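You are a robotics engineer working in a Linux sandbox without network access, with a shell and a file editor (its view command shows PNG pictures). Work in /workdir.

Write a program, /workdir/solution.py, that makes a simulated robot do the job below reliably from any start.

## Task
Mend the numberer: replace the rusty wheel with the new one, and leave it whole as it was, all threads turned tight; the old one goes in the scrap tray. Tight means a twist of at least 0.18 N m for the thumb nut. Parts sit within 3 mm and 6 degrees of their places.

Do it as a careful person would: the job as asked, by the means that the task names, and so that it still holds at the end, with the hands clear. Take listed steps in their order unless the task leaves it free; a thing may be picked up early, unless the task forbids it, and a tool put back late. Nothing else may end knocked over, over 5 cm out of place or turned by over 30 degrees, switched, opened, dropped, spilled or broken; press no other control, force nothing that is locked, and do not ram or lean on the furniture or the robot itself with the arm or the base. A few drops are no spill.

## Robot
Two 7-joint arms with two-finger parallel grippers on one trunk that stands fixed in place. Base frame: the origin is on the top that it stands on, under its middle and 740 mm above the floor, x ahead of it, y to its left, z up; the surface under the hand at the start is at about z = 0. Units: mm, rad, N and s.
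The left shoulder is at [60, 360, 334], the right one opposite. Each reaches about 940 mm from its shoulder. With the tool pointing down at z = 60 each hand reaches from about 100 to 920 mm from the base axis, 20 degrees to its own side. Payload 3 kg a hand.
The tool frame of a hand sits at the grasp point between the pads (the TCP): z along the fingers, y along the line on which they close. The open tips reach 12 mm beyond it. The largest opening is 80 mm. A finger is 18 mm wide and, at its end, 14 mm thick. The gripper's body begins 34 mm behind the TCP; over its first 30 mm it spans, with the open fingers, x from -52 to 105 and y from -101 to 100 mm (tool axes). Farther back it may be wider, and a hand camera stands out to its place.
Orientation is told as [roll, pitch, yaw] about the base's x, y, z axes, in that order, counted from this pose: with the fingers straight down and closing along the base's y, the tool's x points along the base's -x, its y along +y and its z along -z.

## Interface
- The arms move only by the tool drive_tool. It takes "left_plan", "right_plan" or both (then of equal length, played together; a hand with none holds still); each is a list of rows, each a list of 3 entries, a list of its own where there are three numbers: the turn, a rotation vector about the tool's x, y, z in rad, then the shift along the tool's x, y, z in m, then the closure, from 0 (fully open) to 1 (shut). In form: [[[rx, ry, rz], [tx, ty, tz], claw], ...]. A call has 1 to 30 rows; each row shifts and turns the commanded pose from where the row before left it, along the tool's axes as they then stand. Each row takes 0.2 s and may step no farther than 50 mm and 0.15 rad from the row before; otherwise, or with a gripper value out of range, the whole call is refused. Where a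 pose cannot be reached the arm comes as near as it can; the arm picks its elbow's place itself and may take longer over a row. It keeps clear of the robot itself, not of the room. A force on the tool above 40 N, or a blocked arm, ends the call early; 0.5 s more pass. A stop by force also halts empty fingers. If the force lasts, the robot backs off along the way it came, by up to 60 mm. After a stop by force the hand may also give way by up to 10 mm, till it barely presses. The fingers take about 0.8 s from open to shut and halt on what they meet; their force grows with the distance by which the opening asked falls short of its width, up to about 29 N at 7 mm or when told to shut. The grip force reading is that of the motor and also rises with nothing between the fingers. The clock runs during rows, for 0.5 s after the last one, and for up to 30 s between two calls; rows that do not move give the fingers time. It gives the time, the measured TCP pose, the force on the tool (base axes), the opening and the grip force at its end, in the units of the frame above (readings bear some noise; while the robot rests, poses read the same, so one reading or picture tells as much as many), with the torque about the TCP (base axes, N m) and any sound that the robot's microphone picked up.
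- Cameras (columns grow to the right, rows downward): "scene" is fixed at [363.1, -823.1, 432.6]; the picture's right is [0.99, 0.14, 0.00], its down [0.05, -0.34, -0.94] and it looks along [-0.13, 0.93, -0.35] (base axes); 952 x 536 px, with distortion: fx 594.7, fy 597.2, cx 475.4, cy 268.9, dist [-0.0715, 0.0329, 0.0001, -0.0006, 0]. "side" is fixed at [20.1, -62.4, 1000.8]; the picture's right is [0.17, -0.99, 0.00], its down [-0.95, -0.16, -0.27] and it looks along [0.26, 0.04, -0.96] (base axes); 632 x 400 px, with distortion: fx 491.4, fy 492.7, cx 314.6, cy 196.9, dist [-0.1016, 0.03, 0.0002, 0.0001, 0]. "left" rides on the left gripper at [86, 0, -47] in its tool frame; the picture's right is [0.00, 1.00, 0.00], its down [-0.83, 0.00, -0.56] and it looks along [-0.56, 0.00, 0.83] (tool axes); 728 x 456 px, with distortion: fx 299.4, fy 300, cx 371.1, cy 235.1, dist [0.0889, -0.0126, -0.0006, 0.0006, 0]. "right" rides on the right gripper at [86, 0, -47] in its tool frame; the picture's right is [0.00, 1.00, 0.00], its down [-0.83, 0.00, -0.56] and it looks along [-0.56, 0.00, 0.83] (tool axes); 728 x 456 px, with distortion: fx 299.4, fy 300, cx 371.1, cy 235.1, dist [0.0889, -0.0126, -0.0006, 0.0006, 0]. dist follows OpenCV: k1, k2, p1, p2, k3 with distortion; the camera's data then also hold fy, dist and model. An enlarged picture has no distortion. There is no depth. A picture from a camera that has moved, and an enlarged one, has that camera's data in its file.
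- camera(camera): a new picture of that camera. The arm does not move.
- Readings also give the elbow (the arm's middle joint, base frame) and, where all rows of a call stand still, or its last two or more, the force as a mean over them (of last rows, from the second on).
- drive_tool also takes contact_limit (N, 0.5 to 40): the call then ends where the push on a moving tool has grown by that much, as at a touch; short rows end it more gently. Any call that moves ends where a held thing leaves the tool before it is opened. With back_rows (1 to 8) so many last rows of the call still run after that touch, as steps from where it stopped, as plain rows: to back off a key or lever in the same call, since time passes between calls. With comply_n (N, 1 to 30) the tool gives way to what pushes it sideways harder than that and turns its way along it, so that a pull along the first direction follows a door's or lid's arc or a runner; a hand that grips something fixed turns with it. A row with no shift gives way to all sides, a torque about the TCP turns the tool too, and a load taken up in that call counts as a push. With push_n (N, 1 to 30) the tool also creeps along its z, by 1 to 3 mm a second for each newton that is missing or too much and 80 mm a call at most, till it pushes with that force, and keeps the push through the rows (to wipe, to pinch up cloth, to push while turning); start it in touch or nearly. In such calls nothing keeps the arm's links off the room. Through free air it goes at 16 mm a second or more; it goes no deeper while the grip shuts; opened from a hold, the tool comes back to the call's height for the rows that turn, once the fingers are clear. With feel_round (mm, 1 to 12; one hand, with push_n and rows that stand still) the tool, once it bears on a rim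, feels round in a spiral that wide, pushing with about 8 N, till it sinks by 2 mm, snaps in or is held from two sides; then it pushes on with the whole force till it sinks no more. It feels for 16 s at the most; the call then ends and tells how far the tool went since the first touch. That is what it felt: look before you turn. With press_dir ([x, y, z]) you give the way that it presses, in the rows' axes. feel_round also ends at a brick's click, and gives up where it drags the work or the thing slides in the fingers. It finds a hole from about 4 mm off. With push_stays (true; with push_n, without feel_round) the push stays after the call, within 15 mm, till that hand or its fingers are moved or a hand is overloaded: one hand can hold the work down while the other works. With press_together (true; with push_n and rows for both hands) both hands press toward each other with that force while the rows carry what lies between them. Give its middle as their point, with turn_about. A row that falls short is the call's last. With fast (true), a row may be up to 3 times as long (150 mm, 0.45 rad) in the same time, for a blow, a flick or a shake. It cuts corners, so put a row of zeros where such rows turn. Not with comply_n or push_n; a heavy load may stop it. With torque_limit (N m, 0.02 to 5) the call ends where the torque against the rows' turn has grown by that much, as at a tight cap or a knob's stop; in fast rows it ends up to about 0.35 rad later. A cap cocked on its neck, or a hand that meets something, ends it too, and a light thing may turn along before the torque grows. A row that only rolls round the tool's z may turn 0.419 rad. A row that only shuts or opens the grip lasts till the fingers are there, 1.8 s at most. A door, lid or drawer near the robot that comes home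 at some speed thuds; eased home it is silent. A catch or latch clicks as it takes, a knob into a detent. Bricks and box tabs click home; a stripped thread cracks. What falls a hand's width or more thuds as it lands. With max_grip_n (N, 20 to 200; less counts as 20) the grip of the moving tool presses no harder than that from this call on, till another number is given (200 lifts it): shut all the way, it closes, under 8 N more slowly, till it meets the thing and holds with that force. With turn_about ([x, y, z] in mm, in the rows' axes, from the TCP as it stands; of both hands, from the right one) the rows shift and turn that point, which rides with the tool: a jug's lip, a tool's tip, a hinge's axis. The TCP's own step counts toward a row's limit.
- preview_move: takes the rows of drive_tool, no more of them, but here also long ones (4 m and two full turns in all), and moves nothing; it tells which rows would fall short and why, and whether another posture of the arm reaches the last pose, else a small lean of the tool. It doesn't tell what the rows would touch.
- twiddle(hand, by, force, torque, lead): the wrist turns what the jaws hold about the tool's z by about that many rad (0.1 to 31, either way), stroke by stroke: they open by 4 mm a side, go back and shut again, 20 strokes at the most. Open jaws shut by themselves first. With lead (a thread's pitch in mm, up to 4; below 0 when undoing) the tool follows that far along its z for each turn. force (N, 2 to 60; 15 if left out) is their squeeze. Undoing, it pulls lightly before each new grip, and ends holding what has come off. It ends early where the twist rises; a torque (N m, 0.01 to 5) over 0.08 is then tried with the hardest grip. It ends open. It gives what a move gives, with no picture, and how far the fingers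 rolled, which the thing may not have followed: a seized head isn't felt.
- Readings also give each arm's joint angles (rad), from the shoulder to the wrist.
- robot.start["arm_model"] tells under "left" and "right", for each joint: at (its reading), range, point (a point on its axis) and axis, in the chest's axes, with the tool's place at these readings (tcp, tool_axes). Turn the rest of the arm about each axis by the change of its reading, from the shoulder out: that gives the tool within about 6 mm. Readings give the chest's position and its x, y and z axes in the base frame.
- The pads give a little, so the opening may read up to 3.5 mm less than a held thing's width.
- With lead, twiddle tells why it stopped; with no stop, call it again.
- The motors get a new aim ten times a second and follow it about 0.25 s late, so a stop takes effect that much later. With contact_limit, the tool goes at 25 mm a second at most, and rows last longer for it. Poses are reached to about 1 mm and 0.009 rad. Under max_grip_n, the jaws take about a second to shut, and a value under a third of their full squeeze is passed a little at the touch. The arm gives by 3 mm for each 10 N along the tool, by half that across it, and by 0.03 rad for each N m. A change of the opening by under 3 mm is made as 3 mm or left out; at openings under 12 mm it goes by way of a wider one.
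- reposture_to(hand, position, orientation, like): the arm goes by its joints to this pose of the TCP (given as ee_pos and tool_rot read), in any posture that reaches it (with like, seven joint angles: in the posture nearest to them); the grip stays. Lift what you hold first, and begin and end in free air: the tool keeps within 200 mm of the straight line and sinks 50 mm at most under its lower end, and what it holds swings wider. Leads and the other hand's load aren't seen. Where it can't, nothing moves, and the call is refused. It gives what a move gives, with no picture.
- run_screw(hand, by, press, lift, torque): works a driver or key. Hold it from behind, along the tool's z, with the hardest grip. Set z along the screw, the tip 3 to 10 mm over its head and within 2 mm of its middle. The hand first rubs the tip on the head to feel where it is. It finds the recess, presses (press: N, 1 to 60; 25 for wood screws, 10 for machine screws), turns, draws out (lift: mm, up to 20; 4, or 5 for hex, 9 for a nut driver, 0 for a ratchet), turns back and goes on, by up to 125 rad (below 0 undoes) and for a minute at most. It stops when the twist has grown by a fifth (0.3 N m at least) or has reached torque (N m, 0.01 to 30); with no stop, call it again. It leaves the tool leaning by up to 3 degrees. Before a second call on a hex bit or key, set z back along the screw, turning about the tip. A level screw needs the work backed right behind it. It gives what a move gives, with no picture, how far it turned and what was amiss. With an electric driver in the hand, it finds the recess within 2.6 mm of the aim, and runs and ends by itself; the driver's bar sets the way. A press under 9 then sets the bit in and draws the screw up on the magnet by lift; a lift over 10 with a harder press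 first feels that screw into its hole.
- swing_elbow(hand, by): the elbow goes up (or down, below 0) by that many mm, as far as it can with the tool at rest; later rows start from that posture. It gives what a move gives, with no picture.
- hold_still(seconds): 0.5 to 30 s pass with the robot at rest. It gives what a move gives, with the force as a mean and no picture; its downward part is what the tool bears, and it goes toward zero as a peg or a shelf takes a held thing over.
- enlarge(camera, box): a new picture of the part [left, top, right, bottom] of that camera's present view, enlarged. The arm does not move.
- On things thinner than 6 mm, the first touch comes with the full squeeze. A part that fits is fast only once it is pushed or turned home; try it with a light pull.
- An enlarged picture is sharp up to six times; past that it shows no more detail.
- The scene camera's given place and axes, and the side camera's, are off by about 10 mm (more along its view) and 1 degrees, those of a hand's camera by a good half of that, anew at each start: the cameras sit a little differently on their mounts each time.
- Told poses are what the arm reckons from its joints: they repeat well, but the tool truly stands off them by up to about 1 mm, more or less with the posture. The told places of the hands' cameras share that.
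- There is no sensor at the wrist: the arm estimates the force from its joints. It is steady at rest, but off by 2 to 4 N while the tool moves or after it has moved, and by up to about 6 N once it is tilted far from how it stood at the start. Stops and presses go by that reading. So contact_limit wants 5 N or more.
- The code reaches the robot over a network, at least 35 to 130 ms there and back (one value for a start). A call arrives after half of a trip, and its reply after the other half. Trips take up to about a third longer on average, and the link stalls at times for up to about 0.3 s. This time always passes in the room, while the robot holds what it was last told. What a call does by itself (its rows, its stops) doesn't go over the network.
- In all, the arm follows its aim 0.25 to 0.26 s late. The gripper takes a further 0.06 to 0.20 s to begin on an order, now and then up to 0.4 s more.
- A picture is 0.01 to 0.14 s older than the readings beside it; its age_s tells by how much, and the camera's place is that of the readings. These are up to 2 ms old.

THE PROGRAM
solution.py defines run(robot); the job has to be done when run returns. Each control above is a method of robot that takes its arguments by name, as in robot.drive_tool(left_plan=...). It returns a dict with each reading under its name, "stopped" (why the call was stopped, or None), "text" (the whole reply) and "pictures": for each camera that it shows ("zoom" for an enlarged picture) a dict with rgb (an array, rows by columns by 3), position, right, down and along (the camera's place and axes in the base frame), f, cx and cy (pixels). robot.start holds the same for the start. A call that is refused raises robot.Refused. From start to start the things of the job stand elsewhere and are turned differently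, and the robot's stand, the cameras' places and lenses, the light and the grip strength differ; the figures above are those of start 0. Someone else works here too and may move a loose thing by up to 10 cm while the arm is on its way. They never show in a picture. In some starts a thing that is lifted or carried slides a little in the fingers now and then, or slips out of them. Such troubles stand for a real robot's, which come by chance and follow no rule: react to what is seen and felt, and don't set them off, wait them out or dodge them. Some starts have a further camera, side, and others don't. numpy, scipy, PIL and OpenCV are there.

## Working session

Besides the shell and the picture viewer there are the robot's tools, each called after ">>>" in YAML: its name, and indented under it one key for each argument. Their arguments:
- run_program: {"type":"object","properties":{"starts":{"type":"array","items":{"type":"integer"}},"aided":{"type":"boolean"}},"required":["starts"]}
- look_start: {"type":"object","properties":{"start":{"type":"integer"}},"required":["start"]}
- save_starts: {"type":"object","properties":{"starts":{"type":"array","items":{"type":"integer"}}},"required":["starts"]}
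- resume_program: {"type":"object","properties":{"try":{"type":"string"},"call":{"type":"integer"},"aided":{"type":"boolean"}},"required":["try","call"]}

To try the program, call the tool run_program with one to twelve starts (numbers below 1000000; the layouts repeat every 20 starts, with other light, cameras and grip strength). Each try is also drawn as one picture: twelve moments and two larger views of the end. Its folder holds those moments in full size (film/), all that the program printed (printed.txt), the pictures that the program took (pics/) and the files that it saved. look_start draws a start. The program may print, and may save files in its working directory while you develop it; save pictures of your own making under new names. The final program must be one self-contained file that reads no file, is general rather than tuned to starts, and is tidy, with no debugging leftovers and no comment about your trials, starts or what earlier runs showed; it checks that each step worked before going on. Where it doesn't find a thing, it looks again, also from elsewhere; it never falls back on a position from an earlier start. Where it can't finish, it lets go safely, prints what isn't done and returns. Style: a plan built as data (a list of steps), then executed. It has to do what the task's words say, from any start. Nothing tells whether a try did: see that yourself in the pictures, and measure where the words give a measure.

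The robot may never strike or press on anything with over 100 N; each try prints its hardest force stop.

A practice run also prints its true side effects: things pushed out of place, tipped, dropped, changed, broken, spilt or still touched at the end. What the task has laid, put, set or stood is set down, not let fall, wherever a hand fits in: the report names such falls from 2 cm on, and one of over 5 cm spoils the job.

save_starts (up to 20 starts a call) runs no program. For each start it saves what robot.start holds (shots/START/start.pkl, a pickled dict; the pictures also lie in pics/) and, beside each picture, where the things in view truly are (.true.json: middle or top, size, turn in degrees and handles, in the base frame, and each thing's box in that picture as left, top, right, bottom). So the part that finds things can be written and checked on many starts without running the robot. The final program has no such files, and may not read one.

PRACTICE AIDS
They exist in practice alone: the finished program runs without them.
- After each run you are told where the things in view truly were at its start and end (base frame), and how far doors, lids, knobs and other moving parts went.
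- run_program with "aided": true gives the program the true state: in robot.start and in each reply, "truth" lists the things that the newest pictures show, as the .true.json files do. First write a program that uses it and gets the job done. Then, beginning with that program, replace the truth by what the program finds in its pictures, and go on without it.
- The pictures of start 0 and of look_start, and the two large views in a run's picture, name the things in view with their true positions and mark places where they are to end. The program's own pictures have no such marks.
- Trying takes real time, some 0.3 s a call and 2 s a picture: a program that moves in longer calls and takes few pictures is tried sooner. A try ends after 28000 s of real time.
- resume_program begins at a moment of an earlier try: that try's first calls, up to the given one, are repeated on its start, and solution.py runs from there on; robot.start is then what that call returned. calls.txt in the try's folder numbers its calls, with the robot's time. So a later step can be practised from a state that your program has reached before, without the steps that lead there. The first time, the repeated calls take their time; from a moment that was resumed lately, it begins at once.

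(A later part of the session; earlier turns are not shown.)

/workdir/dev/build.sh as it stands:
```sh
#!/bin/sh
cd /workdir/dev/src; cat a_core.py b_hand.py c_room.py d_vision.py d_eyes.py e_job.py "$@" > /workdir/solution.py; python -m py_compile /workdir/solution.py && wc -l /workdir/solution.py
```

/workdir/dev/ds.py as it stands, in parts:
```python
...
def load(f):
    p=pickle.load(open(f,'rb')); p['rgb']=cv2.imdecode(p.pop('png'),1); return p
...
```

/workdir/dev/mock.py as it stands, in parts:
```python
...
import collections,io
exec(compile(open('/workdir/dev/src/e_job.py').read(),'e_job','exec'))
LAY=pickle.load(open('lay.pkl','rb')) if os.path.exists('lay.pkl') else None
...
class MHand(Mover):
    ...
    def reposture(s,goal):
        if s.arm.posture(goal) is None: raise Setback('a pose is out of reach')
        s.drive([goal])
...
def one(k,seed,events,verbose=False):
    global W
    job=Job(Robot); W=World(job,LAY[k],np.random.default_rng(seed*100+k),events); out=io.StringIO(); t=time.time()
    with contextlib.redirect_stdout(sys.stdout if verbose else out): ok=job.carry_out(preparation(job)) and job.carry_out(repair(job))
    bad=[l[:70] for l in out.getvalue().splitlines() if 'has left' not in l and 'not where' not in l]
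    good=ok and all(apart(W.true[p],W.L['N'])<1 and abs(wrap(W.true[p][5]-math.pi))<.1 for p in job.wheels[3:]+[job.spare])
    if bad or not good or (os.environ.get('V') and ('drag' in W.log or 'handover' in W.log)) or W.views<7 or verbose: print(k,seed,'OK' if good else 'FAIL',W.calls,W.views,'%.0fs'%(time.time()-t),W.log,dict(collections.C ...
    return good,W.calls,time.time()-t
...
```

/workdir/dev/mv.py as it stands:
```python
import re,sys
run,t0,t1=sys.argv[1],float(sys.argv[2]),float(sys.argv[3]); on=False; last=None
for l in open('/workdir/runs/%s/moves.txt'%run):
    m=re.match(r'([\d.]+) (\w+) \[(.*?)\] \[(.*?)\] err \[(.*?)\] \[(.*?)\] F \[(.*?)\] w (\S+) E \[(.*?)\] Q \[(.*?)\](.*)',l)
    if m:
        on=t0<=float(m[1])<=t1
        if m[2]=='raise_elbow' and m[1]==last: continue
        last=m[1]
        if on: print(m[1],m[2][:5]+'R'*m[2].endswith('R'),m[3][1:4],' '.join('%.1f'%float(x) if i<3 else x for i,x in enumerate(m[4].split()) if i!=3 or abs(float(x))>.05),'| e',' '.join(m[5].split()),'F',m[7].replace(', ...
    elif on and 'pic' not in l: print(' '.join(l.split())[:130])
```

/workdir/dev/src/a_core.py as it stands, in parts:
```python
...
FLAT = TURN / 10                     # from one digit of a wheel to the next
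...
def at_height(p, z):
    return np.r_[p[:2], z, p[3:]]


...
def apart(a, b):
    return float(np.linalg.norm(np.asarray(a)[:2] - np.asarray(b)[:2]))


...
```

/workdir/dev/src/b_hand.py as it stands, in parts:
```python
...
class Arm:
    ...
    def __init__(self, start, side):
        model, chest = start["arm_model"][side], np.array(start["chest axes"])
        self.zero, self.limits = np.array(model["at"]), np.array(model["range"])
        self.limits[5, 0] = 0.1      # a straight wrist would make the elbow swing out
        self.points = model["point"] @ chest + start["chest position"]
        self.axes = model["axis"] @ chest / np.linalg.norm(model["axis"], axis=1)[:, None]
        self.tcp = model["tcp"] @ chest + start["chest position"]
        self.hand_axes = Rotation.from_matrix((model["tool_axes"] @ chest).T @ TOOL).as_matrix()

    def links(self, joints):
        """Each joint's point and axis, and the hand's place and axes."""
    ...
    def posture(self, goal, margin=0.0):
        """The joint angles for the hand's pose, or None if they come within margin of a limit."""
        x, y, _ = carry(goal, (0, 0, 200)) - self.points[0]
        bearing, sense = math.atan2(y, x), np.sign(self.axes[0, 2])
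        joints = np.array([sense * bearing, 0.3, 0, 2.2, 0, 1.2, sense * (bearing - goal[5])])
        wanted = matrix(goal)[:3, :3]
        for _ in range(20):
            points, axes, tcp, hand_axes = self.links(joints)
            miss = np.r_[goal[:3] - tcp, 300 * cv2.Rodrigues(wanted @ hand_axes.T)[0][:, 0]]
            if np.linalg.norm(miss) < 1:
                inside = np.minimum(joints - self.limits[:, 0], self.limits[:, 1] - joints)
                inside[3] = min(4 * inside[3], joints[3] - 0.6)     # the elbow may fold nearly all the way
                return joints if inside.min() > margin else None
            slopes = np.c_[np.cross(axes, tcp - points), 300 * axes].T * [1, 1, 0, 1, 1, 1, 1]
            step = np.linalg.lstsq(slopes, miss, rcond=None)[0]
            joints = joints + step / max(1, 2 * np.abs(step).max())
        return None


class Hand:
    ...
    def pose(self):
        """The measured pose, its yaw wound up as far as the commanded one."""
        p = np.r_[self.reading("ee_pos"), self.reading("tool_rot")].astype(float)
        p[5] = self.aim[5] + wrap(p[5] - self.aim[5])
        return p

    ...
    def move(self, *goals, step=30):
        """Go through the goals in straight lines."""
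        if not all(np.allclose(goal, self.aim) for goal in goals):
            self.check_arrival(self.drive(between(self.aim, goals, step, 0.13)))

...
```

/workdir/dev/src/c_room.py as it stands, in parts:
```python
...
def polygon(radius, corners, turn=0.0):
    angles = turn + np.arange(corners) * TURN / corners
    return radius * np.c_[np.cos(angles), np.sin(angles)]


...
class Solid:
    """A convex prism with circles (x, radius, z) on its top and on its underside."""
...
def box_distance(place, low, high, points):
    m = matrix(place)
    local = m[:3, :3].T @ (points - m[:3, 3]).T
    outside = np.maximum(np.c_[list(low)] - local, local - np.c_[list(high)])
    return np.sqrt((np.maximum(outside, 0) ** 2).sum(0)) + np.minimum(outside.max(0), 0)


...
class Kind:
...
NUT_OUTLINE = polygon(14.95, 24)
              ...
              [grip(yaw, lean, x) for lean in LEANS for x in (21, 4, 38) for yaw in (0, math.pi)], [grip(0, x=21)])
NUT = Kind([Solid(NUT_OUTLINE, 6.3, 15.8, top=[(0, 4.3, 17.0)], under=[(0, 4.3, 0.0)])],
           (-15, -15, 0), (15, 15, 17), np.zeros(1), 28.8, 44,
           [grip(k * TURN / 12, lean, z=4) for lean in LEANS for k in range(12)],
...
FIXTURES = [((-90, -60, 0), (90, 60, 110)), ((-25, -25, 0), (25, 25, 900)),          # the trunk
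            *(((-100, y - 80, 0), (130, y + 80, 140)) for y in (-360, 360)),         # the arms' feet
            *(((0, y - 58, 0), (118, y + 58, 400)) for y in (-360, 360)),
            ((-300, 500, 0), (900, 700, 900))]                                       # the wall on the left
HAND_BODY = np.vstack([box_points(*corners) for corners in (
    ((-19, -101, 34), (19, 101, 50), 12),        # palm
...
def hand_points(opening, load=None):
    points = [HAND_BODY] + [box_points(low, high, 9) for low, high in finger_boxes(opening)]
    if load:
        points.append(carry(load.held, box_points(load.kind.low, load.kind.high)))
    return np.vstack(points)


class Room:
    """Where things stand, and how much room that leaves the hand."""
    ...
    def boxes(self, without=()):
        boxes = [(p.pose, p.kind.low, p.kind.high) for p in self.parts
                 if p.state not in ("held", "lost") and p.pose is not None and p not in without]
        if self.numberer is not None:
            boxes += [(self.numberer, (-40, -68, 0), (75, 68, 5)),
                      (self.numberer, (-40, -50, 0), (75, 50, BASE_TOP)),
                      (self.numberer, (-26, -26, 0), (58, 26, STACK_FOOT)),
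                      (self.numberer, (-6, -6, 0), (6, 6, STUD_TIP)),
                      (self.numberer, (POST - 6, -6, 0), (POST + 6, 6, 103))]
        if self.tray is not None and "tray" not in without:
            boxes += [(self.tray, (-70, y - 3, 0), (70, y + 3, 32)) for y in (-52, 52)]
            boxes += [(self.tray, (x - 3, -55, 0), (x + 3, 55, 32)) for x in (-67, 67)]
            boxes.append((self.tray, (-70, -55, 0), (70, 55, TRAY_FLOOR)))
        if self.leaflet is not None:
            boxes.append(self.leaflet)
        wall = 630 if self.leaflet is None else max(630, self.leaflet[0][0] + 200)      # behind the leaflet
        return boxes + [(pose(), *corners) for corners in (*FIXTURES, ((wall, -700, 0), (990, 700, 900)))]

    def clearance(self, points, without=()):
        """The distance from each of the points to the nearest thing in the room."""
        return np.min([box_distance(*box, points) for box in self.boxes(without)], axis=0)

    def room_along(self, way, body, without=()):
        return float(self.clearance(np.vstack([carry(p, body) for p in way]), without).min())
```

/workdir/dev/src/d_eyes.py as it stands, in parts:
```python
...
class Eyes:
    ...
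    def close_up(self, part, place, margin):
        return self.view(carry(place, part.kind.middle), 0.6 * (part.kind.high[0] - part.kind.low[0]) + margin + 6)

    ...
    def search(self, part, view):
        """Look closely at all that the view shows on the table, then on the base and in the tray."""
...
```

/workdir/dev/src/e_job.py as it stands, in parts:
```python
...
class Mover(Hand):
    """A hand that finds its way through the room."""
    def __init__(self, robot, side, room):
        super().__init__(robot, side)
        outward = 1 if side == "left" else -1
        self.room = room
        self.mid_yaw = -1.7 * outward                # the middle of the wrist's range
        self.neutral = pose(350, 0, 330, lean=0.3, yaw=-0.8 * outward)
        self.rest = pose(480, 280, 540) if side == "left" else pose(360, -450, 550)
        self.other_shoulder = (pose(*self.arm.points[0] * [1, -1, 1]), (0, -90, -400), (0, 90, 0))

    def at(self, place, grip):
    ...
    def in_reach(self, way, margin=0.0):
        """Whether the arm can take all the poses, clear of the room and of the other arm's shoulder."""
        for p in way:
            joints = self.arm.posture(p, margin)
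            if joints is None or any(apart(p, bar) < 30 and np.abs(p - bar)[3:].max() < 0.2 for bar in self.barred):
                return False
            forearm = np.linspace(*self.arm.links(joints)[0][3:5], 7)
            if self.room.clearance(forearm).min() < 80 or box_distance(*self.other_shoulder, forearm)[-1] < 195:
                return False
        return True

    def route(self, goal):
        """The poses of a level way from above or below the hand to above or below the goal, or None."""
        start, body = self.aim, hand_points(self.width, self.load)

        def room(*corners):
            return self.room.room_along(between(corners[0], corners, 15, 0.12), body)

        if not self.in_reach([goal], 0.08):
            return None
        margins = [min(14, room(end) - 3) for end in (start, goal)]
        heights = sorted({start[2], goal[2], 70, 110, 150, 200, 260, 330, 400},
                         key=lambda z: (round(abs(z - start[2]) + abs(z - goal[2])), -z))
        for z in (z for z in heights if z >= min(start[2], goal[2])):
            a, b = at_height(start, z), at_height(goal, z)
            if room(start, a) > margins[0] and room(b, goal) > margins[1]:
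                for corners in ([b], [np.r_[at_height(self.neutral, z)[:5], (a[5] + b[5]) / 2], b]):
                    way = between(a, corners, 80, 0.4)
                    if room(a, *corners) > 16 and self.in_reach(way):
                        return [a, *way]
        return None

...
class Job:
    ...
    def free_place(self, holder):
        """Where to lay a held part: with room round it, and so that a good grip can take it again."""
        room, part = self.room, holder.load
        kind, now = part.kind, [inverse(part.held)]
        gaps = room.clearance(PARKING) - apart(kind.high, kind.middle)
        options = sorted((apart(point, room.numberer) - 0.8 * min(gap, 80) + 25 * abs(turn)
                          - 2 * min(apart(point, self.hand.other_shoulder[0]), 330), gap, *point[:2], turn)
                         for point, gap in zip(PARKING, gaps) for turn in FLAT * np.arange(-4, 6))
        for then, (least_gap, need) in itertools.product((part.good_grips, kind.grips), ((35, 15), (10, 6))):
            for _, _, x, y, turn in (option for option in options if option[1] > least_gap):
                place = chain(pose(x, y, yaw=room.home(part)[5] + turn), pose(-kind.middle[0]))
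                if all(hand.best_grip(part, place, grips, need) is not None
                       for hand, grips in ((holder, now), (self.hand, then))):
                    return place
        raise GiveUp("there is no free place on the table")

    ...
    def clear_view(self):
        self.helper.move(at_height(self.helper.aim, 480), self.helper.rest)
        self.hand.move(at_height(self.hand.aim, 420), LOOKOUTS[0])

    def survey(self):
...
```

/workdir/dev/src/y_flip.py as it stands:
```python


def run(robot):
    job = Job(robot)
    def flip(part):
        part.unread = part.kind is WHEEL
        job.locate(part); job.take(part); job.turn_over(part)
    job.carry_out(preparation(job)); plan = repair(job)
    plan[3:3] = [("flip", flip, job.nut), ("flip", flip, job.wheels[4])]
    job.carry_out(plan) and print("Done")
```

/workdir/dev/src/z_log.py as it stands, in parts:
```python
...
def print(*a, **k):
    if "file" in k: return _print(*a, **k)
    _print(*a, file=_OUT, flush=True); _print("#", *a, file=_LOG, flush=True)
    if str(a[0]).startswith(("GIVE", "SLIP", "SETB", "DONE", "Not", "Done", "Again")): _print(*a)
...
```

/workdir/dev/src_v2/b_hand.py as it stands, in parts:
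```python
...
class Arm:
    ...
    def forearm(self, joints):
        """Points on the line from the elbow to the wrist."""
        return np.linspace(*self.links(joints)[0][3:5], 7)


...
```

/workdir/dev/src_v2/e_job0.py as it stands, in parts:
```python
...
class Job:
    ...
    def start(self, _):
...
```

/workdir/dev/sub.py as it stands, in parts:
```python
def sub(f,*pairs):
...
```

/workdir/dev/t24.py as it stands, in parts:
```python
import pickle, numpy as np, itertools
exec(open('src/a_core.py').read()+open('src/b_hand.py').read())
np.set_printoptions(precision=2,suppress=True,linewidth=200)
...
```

```bash
cd /workdir/dev; cp -r src src_v3; python - <<'E'
from sub import sub
sub('c_room.py',
('''NUT = Kind([Solid(NUT_OUTLINE, 6.3, 15.8, top=[(0, 4.3, 17.0)], under=[(0, 4.3, 0.0)])],
''','''NUT = Kind([Solid(NUT_OUTLINE, 6.3, 15.8, top=[(0, 13.7, 17.0), (0, 4.3, 17.0)]),
            Solid(polygon(9.0, 20), 0, 6.3, under=[(0, 4.3, 0.0)])],
'''))
sub('d_eyes.py',
('0.6 * (part.kind.high[0] - part.kind.low[0]) + margin + 6)','0.4 * (part.kind.high[0] - part.kind.low[0]) + margin + 21)'))
sub('b_hand.py',
('''        self.limits[5, 0] = 0.1 ''','''        self.swivel = 0.0 if side == "left" else -0.38       # turns the right shoulder out of the way
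        self.limits[5, 0] = 0.1 '''),
('np.array([sense * bearing, 0.3, 0, 2.2,','np.array([sense * bearing, 0.3, self.swivel, 2.2,'))
sub('e_job.py',
('''        self.other_shoulder = (pose(*self.arm.points[0] * [1, -1, 1]), (0, -90, -400), (0, 90, 0))
''','''        self.other_shoulder = self.arm.points[0] * [1, -1, 1] + np.array(
            [(-30, 63 * outward, 0), (30, -63 * outward, 0), (0, 0, -100), (0, 0, -200)])
'''),
('''            if self.room.clearance(forearm).min() < 80 or box_distance(*self.other_shoulder, forearm)[-1] < 195:
                return False
''','''            if (self.room.clearance(forearm).min() < 80
                    or np.linalg.norm(self.other_shoulder - forearm[-1], axis=1).min() < 195):
                return False
'''),
('''            if room(start, a) > margins[0] and room(b, goal) > margins[1]:
''','''            if room(start, a) > margins[0] and room(b, goal) > margins[1] and (
                    z == start[2] or self.arm.posture(a) is not None):
'''),
('''        options = sorted((apart(point, room.numberer) - 0.8 * min(gap, 80) + 25 * abs(turn)
                          - 2 * min(apart(point, self.hand.other_shoulder[0]), 330), gap, *point[:2], turn)
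                         for point, gap in zip(PARKING, gaps) for turn in FLAT * np.arange(-4, 6))
''','''        costs = [apart(point, room.numberer) - 0.8 * min(gap, 80)
                 - 2 * min(apart(point, self.helper.arm.points[0]), 330)
                 + 3 * max(point[1] - 100, 0) * (holder is self.helper) for point, gap in zip(PARKING, gaps)]
        options = sorted((cost + 25 * abs(turn), gap, *point[:2], turn)
                         for point, gap, cost in zip(PARKING, gaps, costs) for turn in FLAT * np.arange(-4, 6))
'''),
('''        self.helper.move(at_height(self.helper.aim, 480), self.helper.rest)
''','''        self.helper.move(at_height(self.helper.aim, 480), self.helper.rest)
        self.helper.reposture(self.helper.rest)
'''))
E
cat t26.py; cat > t33.py <<'E'
from mock import *
R=Mover(Robot,'right',Room([])); print(R.arm.posture(R.rest), R.arm.links(R.arm.posture(R.rest))[0][3])
L=Mover(Robot,'left',Room([]))
for p in ([151,-209,13,0,0,-2.26],[151,-209,53,0,0,-2.26],[151,-209,260,0,0,-2.26],[356.6,-325.4,151.5,0,.63,-2.83],[260,-228,151,0,.66,-1.57],[260,-228,51,0,.66,-1.57],[260,-278,151,0,.66,-1.57]):
    j=L.arm.posture(np.array(p,float)); print(p, np.linalg.norm(L.other_shoulder-L.arm.links(j)[0][4],axis=1))
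E
python t33.py
```

```text
import mock; from mock import *
for k in (12,19,9):
  job=Job(Robot); L=LAY[k]; R=job.room; R.place_numberer(L['N']); R.tray=L['tray']; R.leaflet=L['leaflet']
  for h,G in ((job.hand,HANDOVER),(job.helper,chain(HANDOVER,pose(z=-14,roll=math.pi,yaw=1.257))),(job.helper,chain(HANDOVER,pose(z=-18,roll=math.pi,yaw=1.571)))):
    way=[G]+between(chain(G,pose(z=50)),[chain(G,pose(z=50)),h.rest],80,.4); Q=[h.arm.posture(p) for p in way]
    print(k,h.side,round(R.room_along(way,hand_points(58))),h.in_reach(way),[None if q is None else (round(q[3],2),round(q[5],1),int(h.arm.links(q)[0][3][1])) for q in Q] if k==9 else '')
[ 0.38 -0.81 -0.38  2.15 -0.28  1.76  0.06] [ -91.41 -453.14  608.05]
[151, -209, 13, 0, 0, -2.26] [234.7  325.24 250.56 264.57]
[151, -209, 53, 0, 0, -2.26] [218.09 313.46 251.51 280.14]
[151, -209, 260, 0, 0, -2.26] [244.57 332.43 341.92 416.57]
[356.6, -325.4, 151.5, 0, 0.63, -2.83] [212.02 210.33 224.96 285.45]
[260, -228, 151, 0, 0.66, -1.57] [211.97 204.69 234.84 302.91]
[260, -228, 51, 0, 0.66, -1.57] [221.39 214.21 198.14 236.51]Traceback (most recent call last):
  File "/workdir/dev/t33.py", line 5, in <module>
    j=L.arm.posture(np.array(p,float)); print(p, np.linalg.norm(L.other_shoulder-L.arm.links(j)[0][4],axis=1))
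                                                                                 ~~~~~~~~~~~^^^
  File "b_hand", line 19, in links
    else: q=pose(*c[:2],yaw=yaw)
    
TypeError: unsupported operand type(s) for -: 'NoneType' and 'float'
```

```bash
cd /workdir/dev; export OMP_NUM_THREADS=1; python t26.py; (timeout 560 python mock.py 0 0 1 > o1.txt 2>&1; timeout 500 python mock.py 3 1 2 >> o1.txt 2>&1) & (timeout 560 python mock.py 3 2 4 > o2.txt 2>&1); wait; cut -c1-400 o1.txt o2.txt
```

```text
12 left 34 True 
12 right 59 True 
12 right 77 True 
19 left 47 True 
19 right 45 True 
19 right 30 True 
9 left 89 True [(np.float64(2.73), np.float64(1.3), 320), (np.float64(2.82), np.float64(1.4), 338), (np.float64(2.86), np.float64(1.0), 391), (np.float64(2.79), np.float64(0.8), 412), (np.float64(2.61), np.float64(0.9), 397), (np.float64(2.3), np.float64(1.2), 380), (np.float64(1.94), np.float64(1.6), 368)]
9 right 67 True [(np.float64(2.82), np.float64(1.4), -351), (np.float64(2.87), np.float64(1.4), -369), (np.float64(2.85), np.float64(1.3), -418), (np.float64(2.75), np.float64(1.4), -431), (np.float64(2.6), np.float64(1.5), -432), (np.float64(2.42), np.float64(1.6), -435), (np.float64(2.27), np.float64(1.7), -442), (np.float64(2.15), np.float64(1.8), -453)]
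9 right 80 True [(np.float64(2.82), np.float64(1.4), -353), (np.float64(2.88), np.float64(1.4), -370), (np.float64(2.82), np.float64(1.4), -407), (np.float64(2.69), np.float64(1.5), -417), (np.float64(2.53), np.float64(1.6), -421), (np.float64(2.37), np.float64(1.7), -427), (np.float64(2.24), np.float64(1.8), -437), (np.float64(2.15), np.float64(1.8), -453)]
19 0 FAIL 196 7 17s [] {'Again, as there is no clear way for the hand.': 8, 'Not done, as there is no clear way for the hand: scrap the rusty wheel': 1}
mean [  0.95 232.95   3.88] max [  1.   256.    17.11]
19 1 FAIL 173 7 15s [('slip', 'wheel 3', [385.5, 273.2, 2.2])] {'Again, as there is no clear way for the hand.': 7}
mean [  0.95 271.5    6.23] max [  1.   376.    36.94]
19 2 FAIL 186 7 17s [('slip', 'wheel 3', [235.0, 25.0, -3.1])] {'Again, as there is no clear way for the hand.': 8, 'Not done, as there is no clear way for the hand: scrap the rusty wheel': 1}
4 3 FAIL 204 8 9s [('slip', 'wheel 4', [237.3, 8.8, 2.9]), ('moved', 'new wheel', [85.6, -154.8, 1.1]), 'drag', ('moved', 'new wheel', [36.0, -135.2, 2.5])] {'Again, as there is no room to take the new wheel.': 6, 'Not done, as there is no room to take the new wheel: put on the new wh': 1}
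19 3 FAIL 180 7 15s [('slip', 'wheel 3', [332.6, 195.2, 6.2])] {'Again, as there is no clear way for the hand.': 7}
mean [  0.93 287.05   9.55] max [  1.   440.    53.82]
```

```bash
cd /workdir/dev; export OMP_NUM_THREADS=1; cat > t34.py <<'E'
import mock; from mock import *
import traceback
print(LAY[19]['N'],LAY[19]['tray'])
_t=Mover.travel
def t(s,*g):
    try: return _t(s,*g)
    except Setback:
        if not getattr(s,'told',0):
            s.told=1; print([f.name for f in traceback.extract_stack()[-4:]],'from',s.aim)
            for p in g:
                j=s.arm.posture(p,.08); print(p, None if j is None else (j, s.arm.links(j)[0][3], s.room.clearance(np.linspace(*s.arm.links(j)[0][3:5],7)).min()), s.room.room_along([p],hand_points(s.width,s.load)))
        raise
Mover.travel=t
one(19,0,0)
E
python t34.py; grep -A12 "STEP scrap" ../runs/026_start19/moves.txt | head -0; python mv.py 026_start19 0 9999 | grep -B8 -A3 "find_tray" | tail -60 | cut -c1-150
```

```text
[235.  25.   0.   0.   0.   0.] [295.   358.     0.     0.     0.    -0.98]
19 0 FAIL 196 7 17s [] {"['carry_out', 'attempt', 'scrap', 't'] from [354.42 317.35 190.     0.": 1, '[303.26 363.79  87.35   0.     0.36   0.5 ] (array([-0.07, -0.12,  0. ': 1, 'Again, as there is no clear way for the hand.': 8, 'Not done, as there is no clear way for the hand: scrap the rusty wheel': 1}
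49.5 drive  235.6 24.8 150.0 0.66 -2.19 | e -0.07 0.24 0.3 F 2.1 -1.1 3.4 w 80.1 E 90 260 643 Q 1.22 0.07 0.07 2.51 -0.58 1.08 -0.48 
51.9 drive  235.6 24.8 400.0 0.66 -2.19 | e -0.17 0.44 0.3 F 0.2 -0.5 0.9 w 80.1 E 48 377 660 Q 1.27 -0.32 0.07 2.25 -0.46 1.66 -0.8 
53.0 repos  238.0 20.6 400.0 0.63 -1.83 | e -0.17 -0.03 -0.4 F 0.0 -0.6 1.7 w 80.1 E 61 343 660 Q 1.2 -0.21 0.06 2.11 -0.32 1.78 -0.54 
54.2 repos  240.4 16.5 400.0 0.61 -1.46 | e -0.38 0.29 -0.2 F 1.0 0.3 2.2 w 80.1 E 72 327 659 Q 1.14 -0.15 0.04 2.03 -0.16 1.84 -0.28 
55.3 repos  242.8 12.4 400.0 0.58 -1.1 | e 0.02 0.22 0.5 F 0.3 -1.4 0.8 w 80.1 E 79 323 658 Q 1.08 -0.13 0.01 2. -0.01 1.85 -0.01 
56.5 repos  245.2 8.2 400.0 0.55 -0.73 | e -0.09 -0.15 -0.3 F 0.3 2.7 2.0 w 80.1 E 79 330 659 Q 1.02 -0.15 -0.01 2.03 0.14 1.8 0.27 
57.6 repos  247.6 4.1 400.0 0.53 -0.37 | e -0.29 0.17 0. F 1.5 0.3 0.8 w 80.1 E 70 349 660 Q 0.96 -0.21 -0.02 2.1 0.27 1.69 0.55 
58.8 repos  250.0 0.0 400.0 0.5 0. | e 0.1 -0.5 -0.1 F 0.0 -1.5 1.4 w 80.1 E 52 366 660 Q 0.87 -0.28 0.02 2.19 0.39 1.57 0.82 
# find_tray [293.73 359.59 0. 0. 0. 2.17]
# fit [214.77 -82.04 0.07 -0. 0. 0.28] 0.94 from [216. -84. 0. 0.]
# STEP lay_aside ('thumb nut', 'seated', '') 58.8
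# STEP locate ('thumb nut', 'seated', '') 58.8
--
272.6 repos  235.6 25.0 180.0 0.5 -0.6 | e 0.5 -0. 0.3 F 0.9 -2.6 3.3 w 44.0 E 106 288 649 Q 0.94 0.01 0.06 2.45 0.2 1.15 0.28 
273.4 drive  235.6 25.0 165.0 0.5 -0.6 | e 0.1 -0.1 -0.2 F 0.4 -1.7 2.3 w 44.0 E 112 280 646 Q 0.94 0.04 0.06 2.46 0.21 1.11 0.27 
# fit [231.98 27.18 100.44 -0.01 -0.01 0.01] 0.0 from [235.6 25. 100. 0. ]
# fit [231.59 28.17 110.29 -0.02 -0. -0.08] 0.0 from [235.6 25. 108.6 0. ]
275.0 drive  235.6 25.0 165.0 0.5 -0.6 | e -0.2 -0.1 -0.3 F 1.0 -1.8 2.2 w 79.8 E 112 280 646 Q 0.94 0.04 0.06 2.46 0.21 1.11 0.27 
277.2 drive  235.6 25.0 400.0 0.5 -0.6 | e -0.1 0.9 0.7 F 2.8 -0.7 1.6 w 79.8 E 57 361 661 Q 0.96 -0.26 0.02 2.15 0.19 1.72 0.36 
278.2 repos  242.8 12.5 400.0 0.5 -0.3 | e -0.1 0.3 0. F -0.5 -0.5 3.7 w 79.8 E 57 361 661 Q 0.91 -0.26 0.02 2.16 0.29 1.66 0.6 
279.3 repos  250.0 0.0 400.0 0.5 0. | e -0.2 -0. -0.2 F 0.2 -0.6 2.0 w 79.8 E 52 367 660 Q 0.87 -0.29 0.02 2.2 0.39 1.56 0.82 
# find_tray [293.54 359.47 0. 0. 0. 2.17]
# fit [ 284.93 -151.02 0.01 -0. 0. 0.04] 0.6 from [ 285. -156. 0. 0.]
# STEP lay_aside ('bridge', 'seated', '') 279.3
# STEP locate ('bridge', 'seated', '') 279.3
--
374.4 drive  233.9 22.6 70.1 0.66 -2.2 | e 0.14 0. -0.5 F 2.1 -2.0 2.8 w 44.5 E 113 198 613 Q 1.24 0.29 0.03 2.48 -0.67 0.93 -0.36 
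376.6 drive  233.9 22.6 131.1 0.66 -2.2 | e 0.24 0.7 0.3 F 0.6 -2.2 2.2 w 44.5 E 95 245 638 Q 1.23 0.12 0.06 2.51 -0.6 1.04 -0.46 [([235.0, 25.0, 122.
377.4 drive  233.9 22.6 153.1 0.66 -2.2 | e 0.24 1.3 -0.5 F 0.9 -2.4 0.3 w 44.5 E 89 261 644 Q 1.23 0.07 0.07 2.51 -0.57 1.09 -0.49 [([235.0, 26.0, 14
378.4 drive  233.9 22.6 190.0 0.66 -2.2 | e 0.64 1.7 -0.1 F 2.0 -1.5 1.8 w 44.5 E 79 287 652 Q 1.23 -0.02 0.08 2.5 -0.54 1.17 -0.55 [([236.0, 26.0, 18
379.4 repos  263.6 96.7 190.0 0.66 -1.8 | e -0.24 0.55 0.4 F 0.5 -3.4 0.0 w 44.5 E 83 313 656 Q 1.12 -0.1 -0. 2.58 -0.42 1.23 -0.42 [([264.0, 100.0, 1
380.6 repos  293.4 170.7 190.0 0.66 -1.4 | e 0.09 -0.01 -0.3 F 1.7 -2.7 2.2 w 44.5 E 81 334 659 Q 0.85 -0.15 0.01 2.64 -0.33 1.26 -0.34 [([293.0, 173.
381.8 repos  323.2 244.8 190.0 0.66 -1. | e -0.29 0.04 0.2 F 2.4 -1.4 1.6 w 44.5 E 84 346 659 Q 0.59 -0.17 -0.02 2.65 -0.27 1.28 -0.26 [([321.0, 247.0
383.1 repos  353.0 318.8 190.0 0.66 -0.6 | e -0.17 0.38 0. F 0.4 -2.3 -1.0 w 44.5 E 99 350 658 Q 0.26 -0.13 0. 2.61 -0.21 1.3 -0.21 [([351.0, 321.0, 1
# find_tray [295.56 358.39 0. 0. -0. 2.17]
# in_hand True [-0.37 0.28 0.57 0.14 -0.07 -0.05]
385.8 repos  336.7 333.9 190.0 0.56 -0.23 | e -0.41 0.17 -0.5 F -0.6 -0.7 -0.8 w 44.5 E 68 359 661 Q 0.13 -0.23 0.01 2.7 -0.06 1.23 -0.07 [([335.0, 33
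386.8 repos  320.4 349.0 190.0 0.46 0.13 | e -0.35 0.46 -0.3 F 1.2 -1.3 0.2 w 44.5 E 26 360 659 Q 0. -0.36 -0. 2.81 0.07 1.15 0.1 [([319.0, 349.0, 180
--
394.7 drive con 304.2 364.1 26.4 0.36 0.5 | e 0. -0.85 0.01 F 1.0 -0.6 2.5 w 44.5 E 195 364 631 Q -0.05 0.17 0.03 2.93 0.42 0.4 0.07 stopped in row 20
395.9 drive  304.2 364.1 26.4 0.36 0.5 | e -0.6 -0.05 0.01 F 1.3 -0.4 3.1 w 54.3 E 195 364 631 Q -0.05 0.17 0.03 2.93 0.42 0.39 0.06 
397.1 drive  304.2 364.1 61.4 0.36 0.5 | e -1.2 -0.25 -0.49 F -0.6 0.1 -0.5 w 54.3 E 143 364 650 Q -0.04 0. -0.01 2.97 0.31 0.52 0.15 
# fit [302.8 362.94 4.32 0. -0. -0.45] 0.79 from [305.5 364.36 4. -0.47]
398.9 drive  304.2 364.1 190.0 0.36 0.5 | e -0.9 0.05 -0.6 F -0.7 -0.9 0.8 w 54.3 E -27 353 649 Q -0.1 -0.53 -0.01 2.95 0.15 1.05 0.3 
399.9 repos  321.1 348.7 190.0 0.44 0.13 | e 0.08 -0.08 0.2 F -0.7 -1.6 2.0 w 54.3 E 22 358 658 Q -0.01 -0.37 0.02 2.82 0.07 1.13 0.09 
400.9 repos  338.1 333.2 190.0 0.52 -0.23 | e -0.25 -0.31 0.3 F -1.4 -1.4 1.8 w 54.3 E 59 360 661 Q 0.13 -0.26 0. 2.72 -0.05 1.2 -0.07 
401.9 repos  355.0 317.7 190.0 0.6 -0.6 | e 0.02 -0.14 0.1 F 1.4 -2.3 1.0 w 54.3 E 88 349 659 Q 0.19 -0.16 0.07 2.63 -0.19 1.25 -0.24 
# find_tray [295.92 357.85 0. 0. -0. 2.16]
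# STEP fit ('new wheel', 'loose', 'unread') 401.9
# STEP locate ('new wheel', 'loose', 'unread') 401.9
404.0 drive  355.0 317.7 190.0 0.6 -0.6 | e 0.02 0.06 -0.1 F 1.2 -2.3 1.0 w 58.5 E 88 349 659 Q 0.19 -0.17 0.07 2.64 -0.19 1.25 -0.24 
```

```bash
cd /workdir/runs; for d in 029_start9 029_start12; do grep calibrate $d/out.txt; grep -E "^[0-9.]+ (drive|reposture)" $d/moves.txt | sed -E 's/ +/ /g' | python3 -c "
import sys,re
for l in sys.stdin:
    m=re.search(r'F \[(.*?)\] w \S+ E \[(.*?)\]',l); E=[float(x) for x in m[2].split()]; F=[float(x) for x in m[1].split(',')]
    if E[1]>415: print(l[:70],F,E,l.split('] ')[-1][:80].strip())
" | head -8; done; cd ../dev; python - <<'E'
import pickle
for k,L in enumerate(pickle.load(open('lay.pkl','rb'))): print(k,L['N'][:2],L['tray'][:2],L['tray'][1]-L['N'][1],L['spare'][:2])
E
```

```text
   calibrate [385.51 -74.82   0.     0.     0.     0.  ] [ 6.37  6.27 -3.6  11.52 -1.94  1.55]
382.6 drive [] [331.01 70.45 288.55 -0.94 -0.24 0. ] err [-0.01 0.05 - [4.1, -4.4, -1.5] [-15.0, 433.0, 644.0] 
383.7 drive [] [331.01 70.45 288.55 -0.94 -0.24 0. ] err [ 0.09 -0.15  [4.1, -4.3, -1.4] [-14.0, 433.0, 644.0] 
385.7 drive [] [327.2 88.4 299.3 -0.94 -0.24 0. ] err [0. 0. 0.] [0. 0 [4.1, -5.2, -1.7] [-47.0, 441.0, 632.0] 
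386.7 drive [] [327.2 88.4 299.3 -0.94 -0.24 0. ] err [0.1 0.1 0. ] [0 [4.1, -5.1, -1.7] [-47.0, 441.0, 632.0] 
388.6 drive [] [325.3 99.3 304.9 -0.94 -0.24 0. ] err [0. 0. 0.] [0. 0 [3.7, -4.7, -2.1] [-70.0, 437.0, 624.0] 
389.5 drive [] [325.3 99.3 304.9 -0.94 -0.24 0. ] err [0. 0. 0.] [2. 0 [3.7, -4.7, -2.2] [-70.0, 437.0, 624.0] 
391.5 drive [] [322.8 113.2 313.8 -0.94 -0.24 0. ] err [0. 0. 0.] [0.  [4.4, -3.7, -2.5] [-98.0, 433.0, 610.0] 
392.4 drive [] [322.8 113.2 313.8 -0.94 -0.24 0. ] err [ 0. -0.1 0. ]  [4.5, -3.7, -2.5] [-98.0, 434.0, 610.0] 
   calibrate [284.95 -24.97   0.     0.     0.     0.  ] [-3.23  0.44  1.13  6.33 -1.82  1.04]
371.1 drive [] [331.01 70.45 288.55 -0.94 -0.24 0. ] err [-0.11 0.05 - [3.8, -0.5, 0.2] [-15.0, 433.0, 644.0] 
372.2 drive [] [331.01 70.45 288.55 -0.94 -0.24 0. ] err [-0.11 -0.05  [3.8, -0.2, 0.3] [-15.0, 433.0, 644.0] 
373.8 drive [] [324.03 110.9 317.09 -0.94 -0.24 0. ] err [-0.13 0.3 -0 [3.4, -0.7, -0.1] [-71.0, 472.0, 612.0] 
375.9 drive [] [324.03 110.9 550. -0.94 -0.24 0. ] err [-0.33 0.1 0.2  [2.3, 4.3, -1.9] [-132.0, 462.0, 578.0] 
377.1 reposture [] [333.02 170.68 550. -0.71 -0.18 0. ] err [0.18 0.12 [1.6, -0.3, 2.6] [-144.0, 419.0, 582.0] 
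478.5 drive [] [160.88 149.28 180. 0. 0.4 -0.57] err [-0.38 1.02 -1. ] [-0.2, 1.7, -0.6] [15.0, 428.0, 650.0] [([160.0, 150.0, 168.0], 64.0, 180)]
479.7 drive [] [160.88 149.28 260. 0. 0.4 -0.57] err [0.32 0.12 0. ] [ [-1.6, 2.0, 0.8] [-20.0, 477.0, 628.0] [([161.0, 149.0, 249.0], 64.0, 180)]
480.8 reposture [] [208.16 111.96 260. 0. 0.38 -0.63] err [ 0.14 0.54  [-2.4, 3.6, 2.9] [15.0, 424.0, 651.0] [([208.0, 112.0, 249.0], 60.0, 179)]
0 [285. -75.] [368. 188.] 263.0 [285.  45.]
1 [335. -75.] [398. 217.] 292.0 [ 179. -102.]
2 [335. -75.] [234. 200.] 275.0 [ 289. -205.]
3 [385. -75.] [469. 200.] 275.0 [500. -72.]
4 [335. -75.] [253. 229.] 304.0 [159. -87.]
5 [385. -75.] [486. 193.] 268.0 [ 229. -129.]
6 [335. -75.] [266. 165.] 240.0 [ 256. -203.]
7 [335. -75.] [217. 212.] 287.0 [ 270. -228.]
8 [285. -75.] [247. 258.] 333.0 [ 298. -181.]
9 [385. -75.] [307. 196.] 271.0 [ 420. -253.]
10 [335. -75.] [336. 218.] 293.0 [ 199. -150.]
11 [385. -25.] [351. 306.] 331.0 [ 274. -277.]
12 [285. -25.] [413. 299.] 324.0 [ 150. -210.]
13 [385. -75.] [369. 265.] 340.0 [ 438. -213.]
14 [385. -25.] [330. 210.] 235.0 [ 271. -181.]
15 [385. -25.] [323. 166.] 191.0 [ 288. -171.]
16 [385. -25.] [373. 234.] 259.0 [ 367. -228.]
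17 [385. -25.] [308. 239.] 264.0 [ 258. -230.]
18 [385. -75.] [281. 212.] 287.0 [ 392. -203.]
19 [235.  25.] [295. 358.] 333.0 [214. -82.]
```

```bash
cd /workdir/dev; export OMP_NUM_THREADS=1; python - <<'E'
from sub import sub
sub('c_room.py',
('''            *(((0, y - 58, 0), (118, y + 58, 400)) for y in (-360, 360)),
            ((-300, 500, 0), (900, 700, 900))]                                       # the wall on the left
''','''            *(((0, y - 58, 0), (118, y + 58, 400)) for y in (-360, 360))]
'''),
('''        wall = 630 if self.leaflet is None else max(630, self.leaflet[0][0] + 200)      # behind the leaflet
        return boxes + [(pose(), *corners) for corners in (*FIXTURES, ((wall, -700, 0), (990, 700, 900)))]
''','''        return boxes + [(pose(), *corners) for corners in (*FIXTURES, *self.walls())]

    def walls(self):
        """The wall ahead stands behind the leaflet, the one on the left at the end of the bench."""
        ahead = 630 if self.leaflet is None else max(630, self.leaflet[0][0] + 200)
        left = 500 if self.numberer is None else self.numberer[1] + 575
        return [((ahead, -700, 0), (990, 900, 900)), ((-300, left, 0), (990, 900, 900))]
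'''))
E
python - <<'E'
from mock import *
for s,e in ((0,0),(1,3),(2,3),(3,3)): print(one(19,s,e))
E
./build.sh z_log.py y_flip.py
```

```text
(True, 262, 7.307554244995117)
(True, 335, 9.369873285293579)
(True, 274, 7.640480995178223)
(True, 411, 51.67549681663513)
1608 /workdir/solution.py
```

>>> run_program:
  starts: [9,12,19]
  aided: true

```text
start 9: the program ran to its end; ended at 1179 s after 644 calls; force stops 0; side effects: none; picture: runs/031_start9/film.png
truly, at the start (base frame, mm): wheel middle [385.0, -75.0, 36.0], turned -90.0 degrees; wheel middle [385.0, -75.0, 48.0], turned -90.0 degrees; wheel middle [420.0, -253.0, 6.0], turned 101.0 degrees; wheel middle [385.0, -75.0, 72.0], turned -90.0 degrees; wheel middle [385.0, -75.0, 84.0], turned -90.0 degrees; brass bridge middle [406.0, -75.0, 96.0], turned -90.0 degrees; thumb nut middle [385.0, -75.0, 108.0], turned -90.0 degrees; rusty wheel middle [385.0, -75.0, 60.0], turned -90.0 degrees; scrap tray top [307.0, 196.0, 4.0], turned -72.0 degrees; numberer leaflet middle [635.0, -61.0, 133.0], turned -83.0 degrees; scrap tray middle [307.0, 196.0, 16.0], turned -72.0 degrees
truly, at the end (base frame, mm): wheel middle [385.0, -75.0, 36.0], turned -90.0 degrees; wheel middle [385.0, -75.0, 48.0], turned -90.0 degrees; wheel middle [385.0, -75.0, 60.0], turned -90.0 degrees; wheel middle [385.0, -75.0, 72.0], turned -90.0 degrees; wheel middle [385.0, -75.0, 84.0], turned -90.0 degrees; brass bridge middle [406.0, -75.0, 96.0], turned -90.0 degrees; thumb nut middle [385.0, -75.0, 108.0], turned 110.0 degrees; rusty wheel middle [303.0, 198.0, 10.0], turned 21.0 degrees; scrap tray top [307.0, 196.0, 4.0], turned -72.0 degrees; numberer leaflet middle [635.0, -61.0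, 133.0], turned -83.0 degrees; scrap tray middle [307.0, 196.0, 16.0], turned -72.0 degrees
Done

start 12: the program ran to its end; ended at 1365 s after 715 calls; force stops 0; side effects: none; picture: runs/031_start12/film.png
truly, at the start (base frame, mm): wheel middle [285.0, -25.0, 36.0], turned -90.0 degrees; wheel middle [285.0, -25.0, 48.0], turned -90.0 degrees; wheel middle [150.0, -210.0, 6.0], turned 15.0 degrees; wheel middle [285.0, -25.0, 72.0], turned -90.0 degrees; wheel middle [285.0, -25.0, 84.0], turned -90.0 degrees; brass bridge middle [306.0, -25.0, 96.0], turned -90.0 degrees; thumb nut middle [285.0, -25.0, 108.0], turned -90.0 degrees; rusty wheel middle [285.0, -25.0, 60.0], turned -90.0 degrees; scrap tray top [413.0, 299.0, 4.0], turned -102.0 degrees; numberer leaflet middle [511.0, -110.0, 133.0], turned -77.0 degrees; scrap tray middle [413.0, 299.0, 16.0], turned -102.0 degrees
truly, at the end (base frame, mm): wheel middle [285.0, -25.0, 36.0], turned -90.0 degrees; wheel middle [285.0, -25.0, 48.0], turned -90.0 degrees; wheel middle [285.0, -25.0, 60.0], turned -90.0 degrees; wheel middle [285.0, -25.0, 72.0], turned -91.0 degrees; wheel middle [285.0, -25.0, 84.0], turned -90.0 degrees; brass bridge middle [306.0, -25.0, 96.0], turned -90.0 degrees; thumb nut middle [285.0, -25.0, 108.0], turned -161.0 degrees; scrap tray top [413.0, 299.0, 4.0], turned -102.0 degrees; numberer leaflet middle [511.0, -110.0, 133.0], turned -77.0 degrees; scrap tray middle [413.0, 299.0, 16.0], turned -102.0 degrees
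Done

start 19: the program ran to its end; ended at 599 s after 300 calls; force stops 0; side effects: none; picture: runs/031_start19/film.png
truly, at the start (base frame, mm): wheel middle [235.0, 25.0, 36.0], turned -90.0 degrees; wheel middle [235.0, 25.0, 48.0], turned -90.0 degrees; wheel middle [214.0, -82.0, 6.0], turned -38.0 degrees; wheel middle [235.0, 25.0, 72.0], turned -90.0 degrees; wheel middle [235.0, 25.0, 84.0], turned -90.0 degrees; brass bridge middle [256.0, 25.0, 96.0], turned -90.0 degrees; thumb nut middle [235.0, 25.0, 108.0], turned -90.0 degrees; rusty wheel middle [235.0, 25.0, 60.0], turned -90.0 degrees; scrap tray top [295.0, 358.0, 4.0], turned -56.0 degrees; numberer leaflet middle [462.0, -71.0, 133.0], turned -97.0 degrees; scrap tray middle [295.0, 358.0, 16.0], turned -56.0 degrees
truly, at the end (base frame, mm): wheel middle [235.0, 25.0, 36.0], turned -90.0 degrees; wheel middle [235.0, 25.0, 48.0], turned -90.0 degrees; wheel middle [214.0, -82.0, 6.0], turned -38.0 degrees; wheel middle [235.0, 25.0, 72.0], turned -90.0 degrees; wheel middle [209.0, 225.0, 6.0], turned -54.0 degrees; brass bridge middle [334.0, -350.0, 5.0], turned -54.0 degrees; thumb nut middle [242.0, -104.0, 13.0], turned 5.0 degrees; rusty wheel middle [235.0, 25.0, 60.0], turned -90.0 degrees; scrap tray top [295.0, 358.0, 4.0], turned -56.0 degrees; numberer leaflet middle [462.0, -71.0, 133.0], turned -97.0 degrees
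Again, as a move was stopped (stopped (right hand): the arm was blocked (forearm on something outside); the commanded pose is now the measured one).
Again, as a move was stopped (stopped (right hand): the arm was blocked; the commanded pose is now the measured one).
Again, as there is no clear way for the hand.
Again, as there is no clear way for the hand.
Again, as there is no clear way for the hand.
Again, as there is no clear way for the hand.
Again, as there is no clear way for the hand.
Again, as there is no clear way for the hand.
Not done, as there is no clear way for the hand: flip; flip; take off the wheel 4; scrap the rusty wheel; put on the new wheel; put on the wheel 4; put on the wheel 5; put on the bridge; put on the thumb nut; tighten the thumb nut
```

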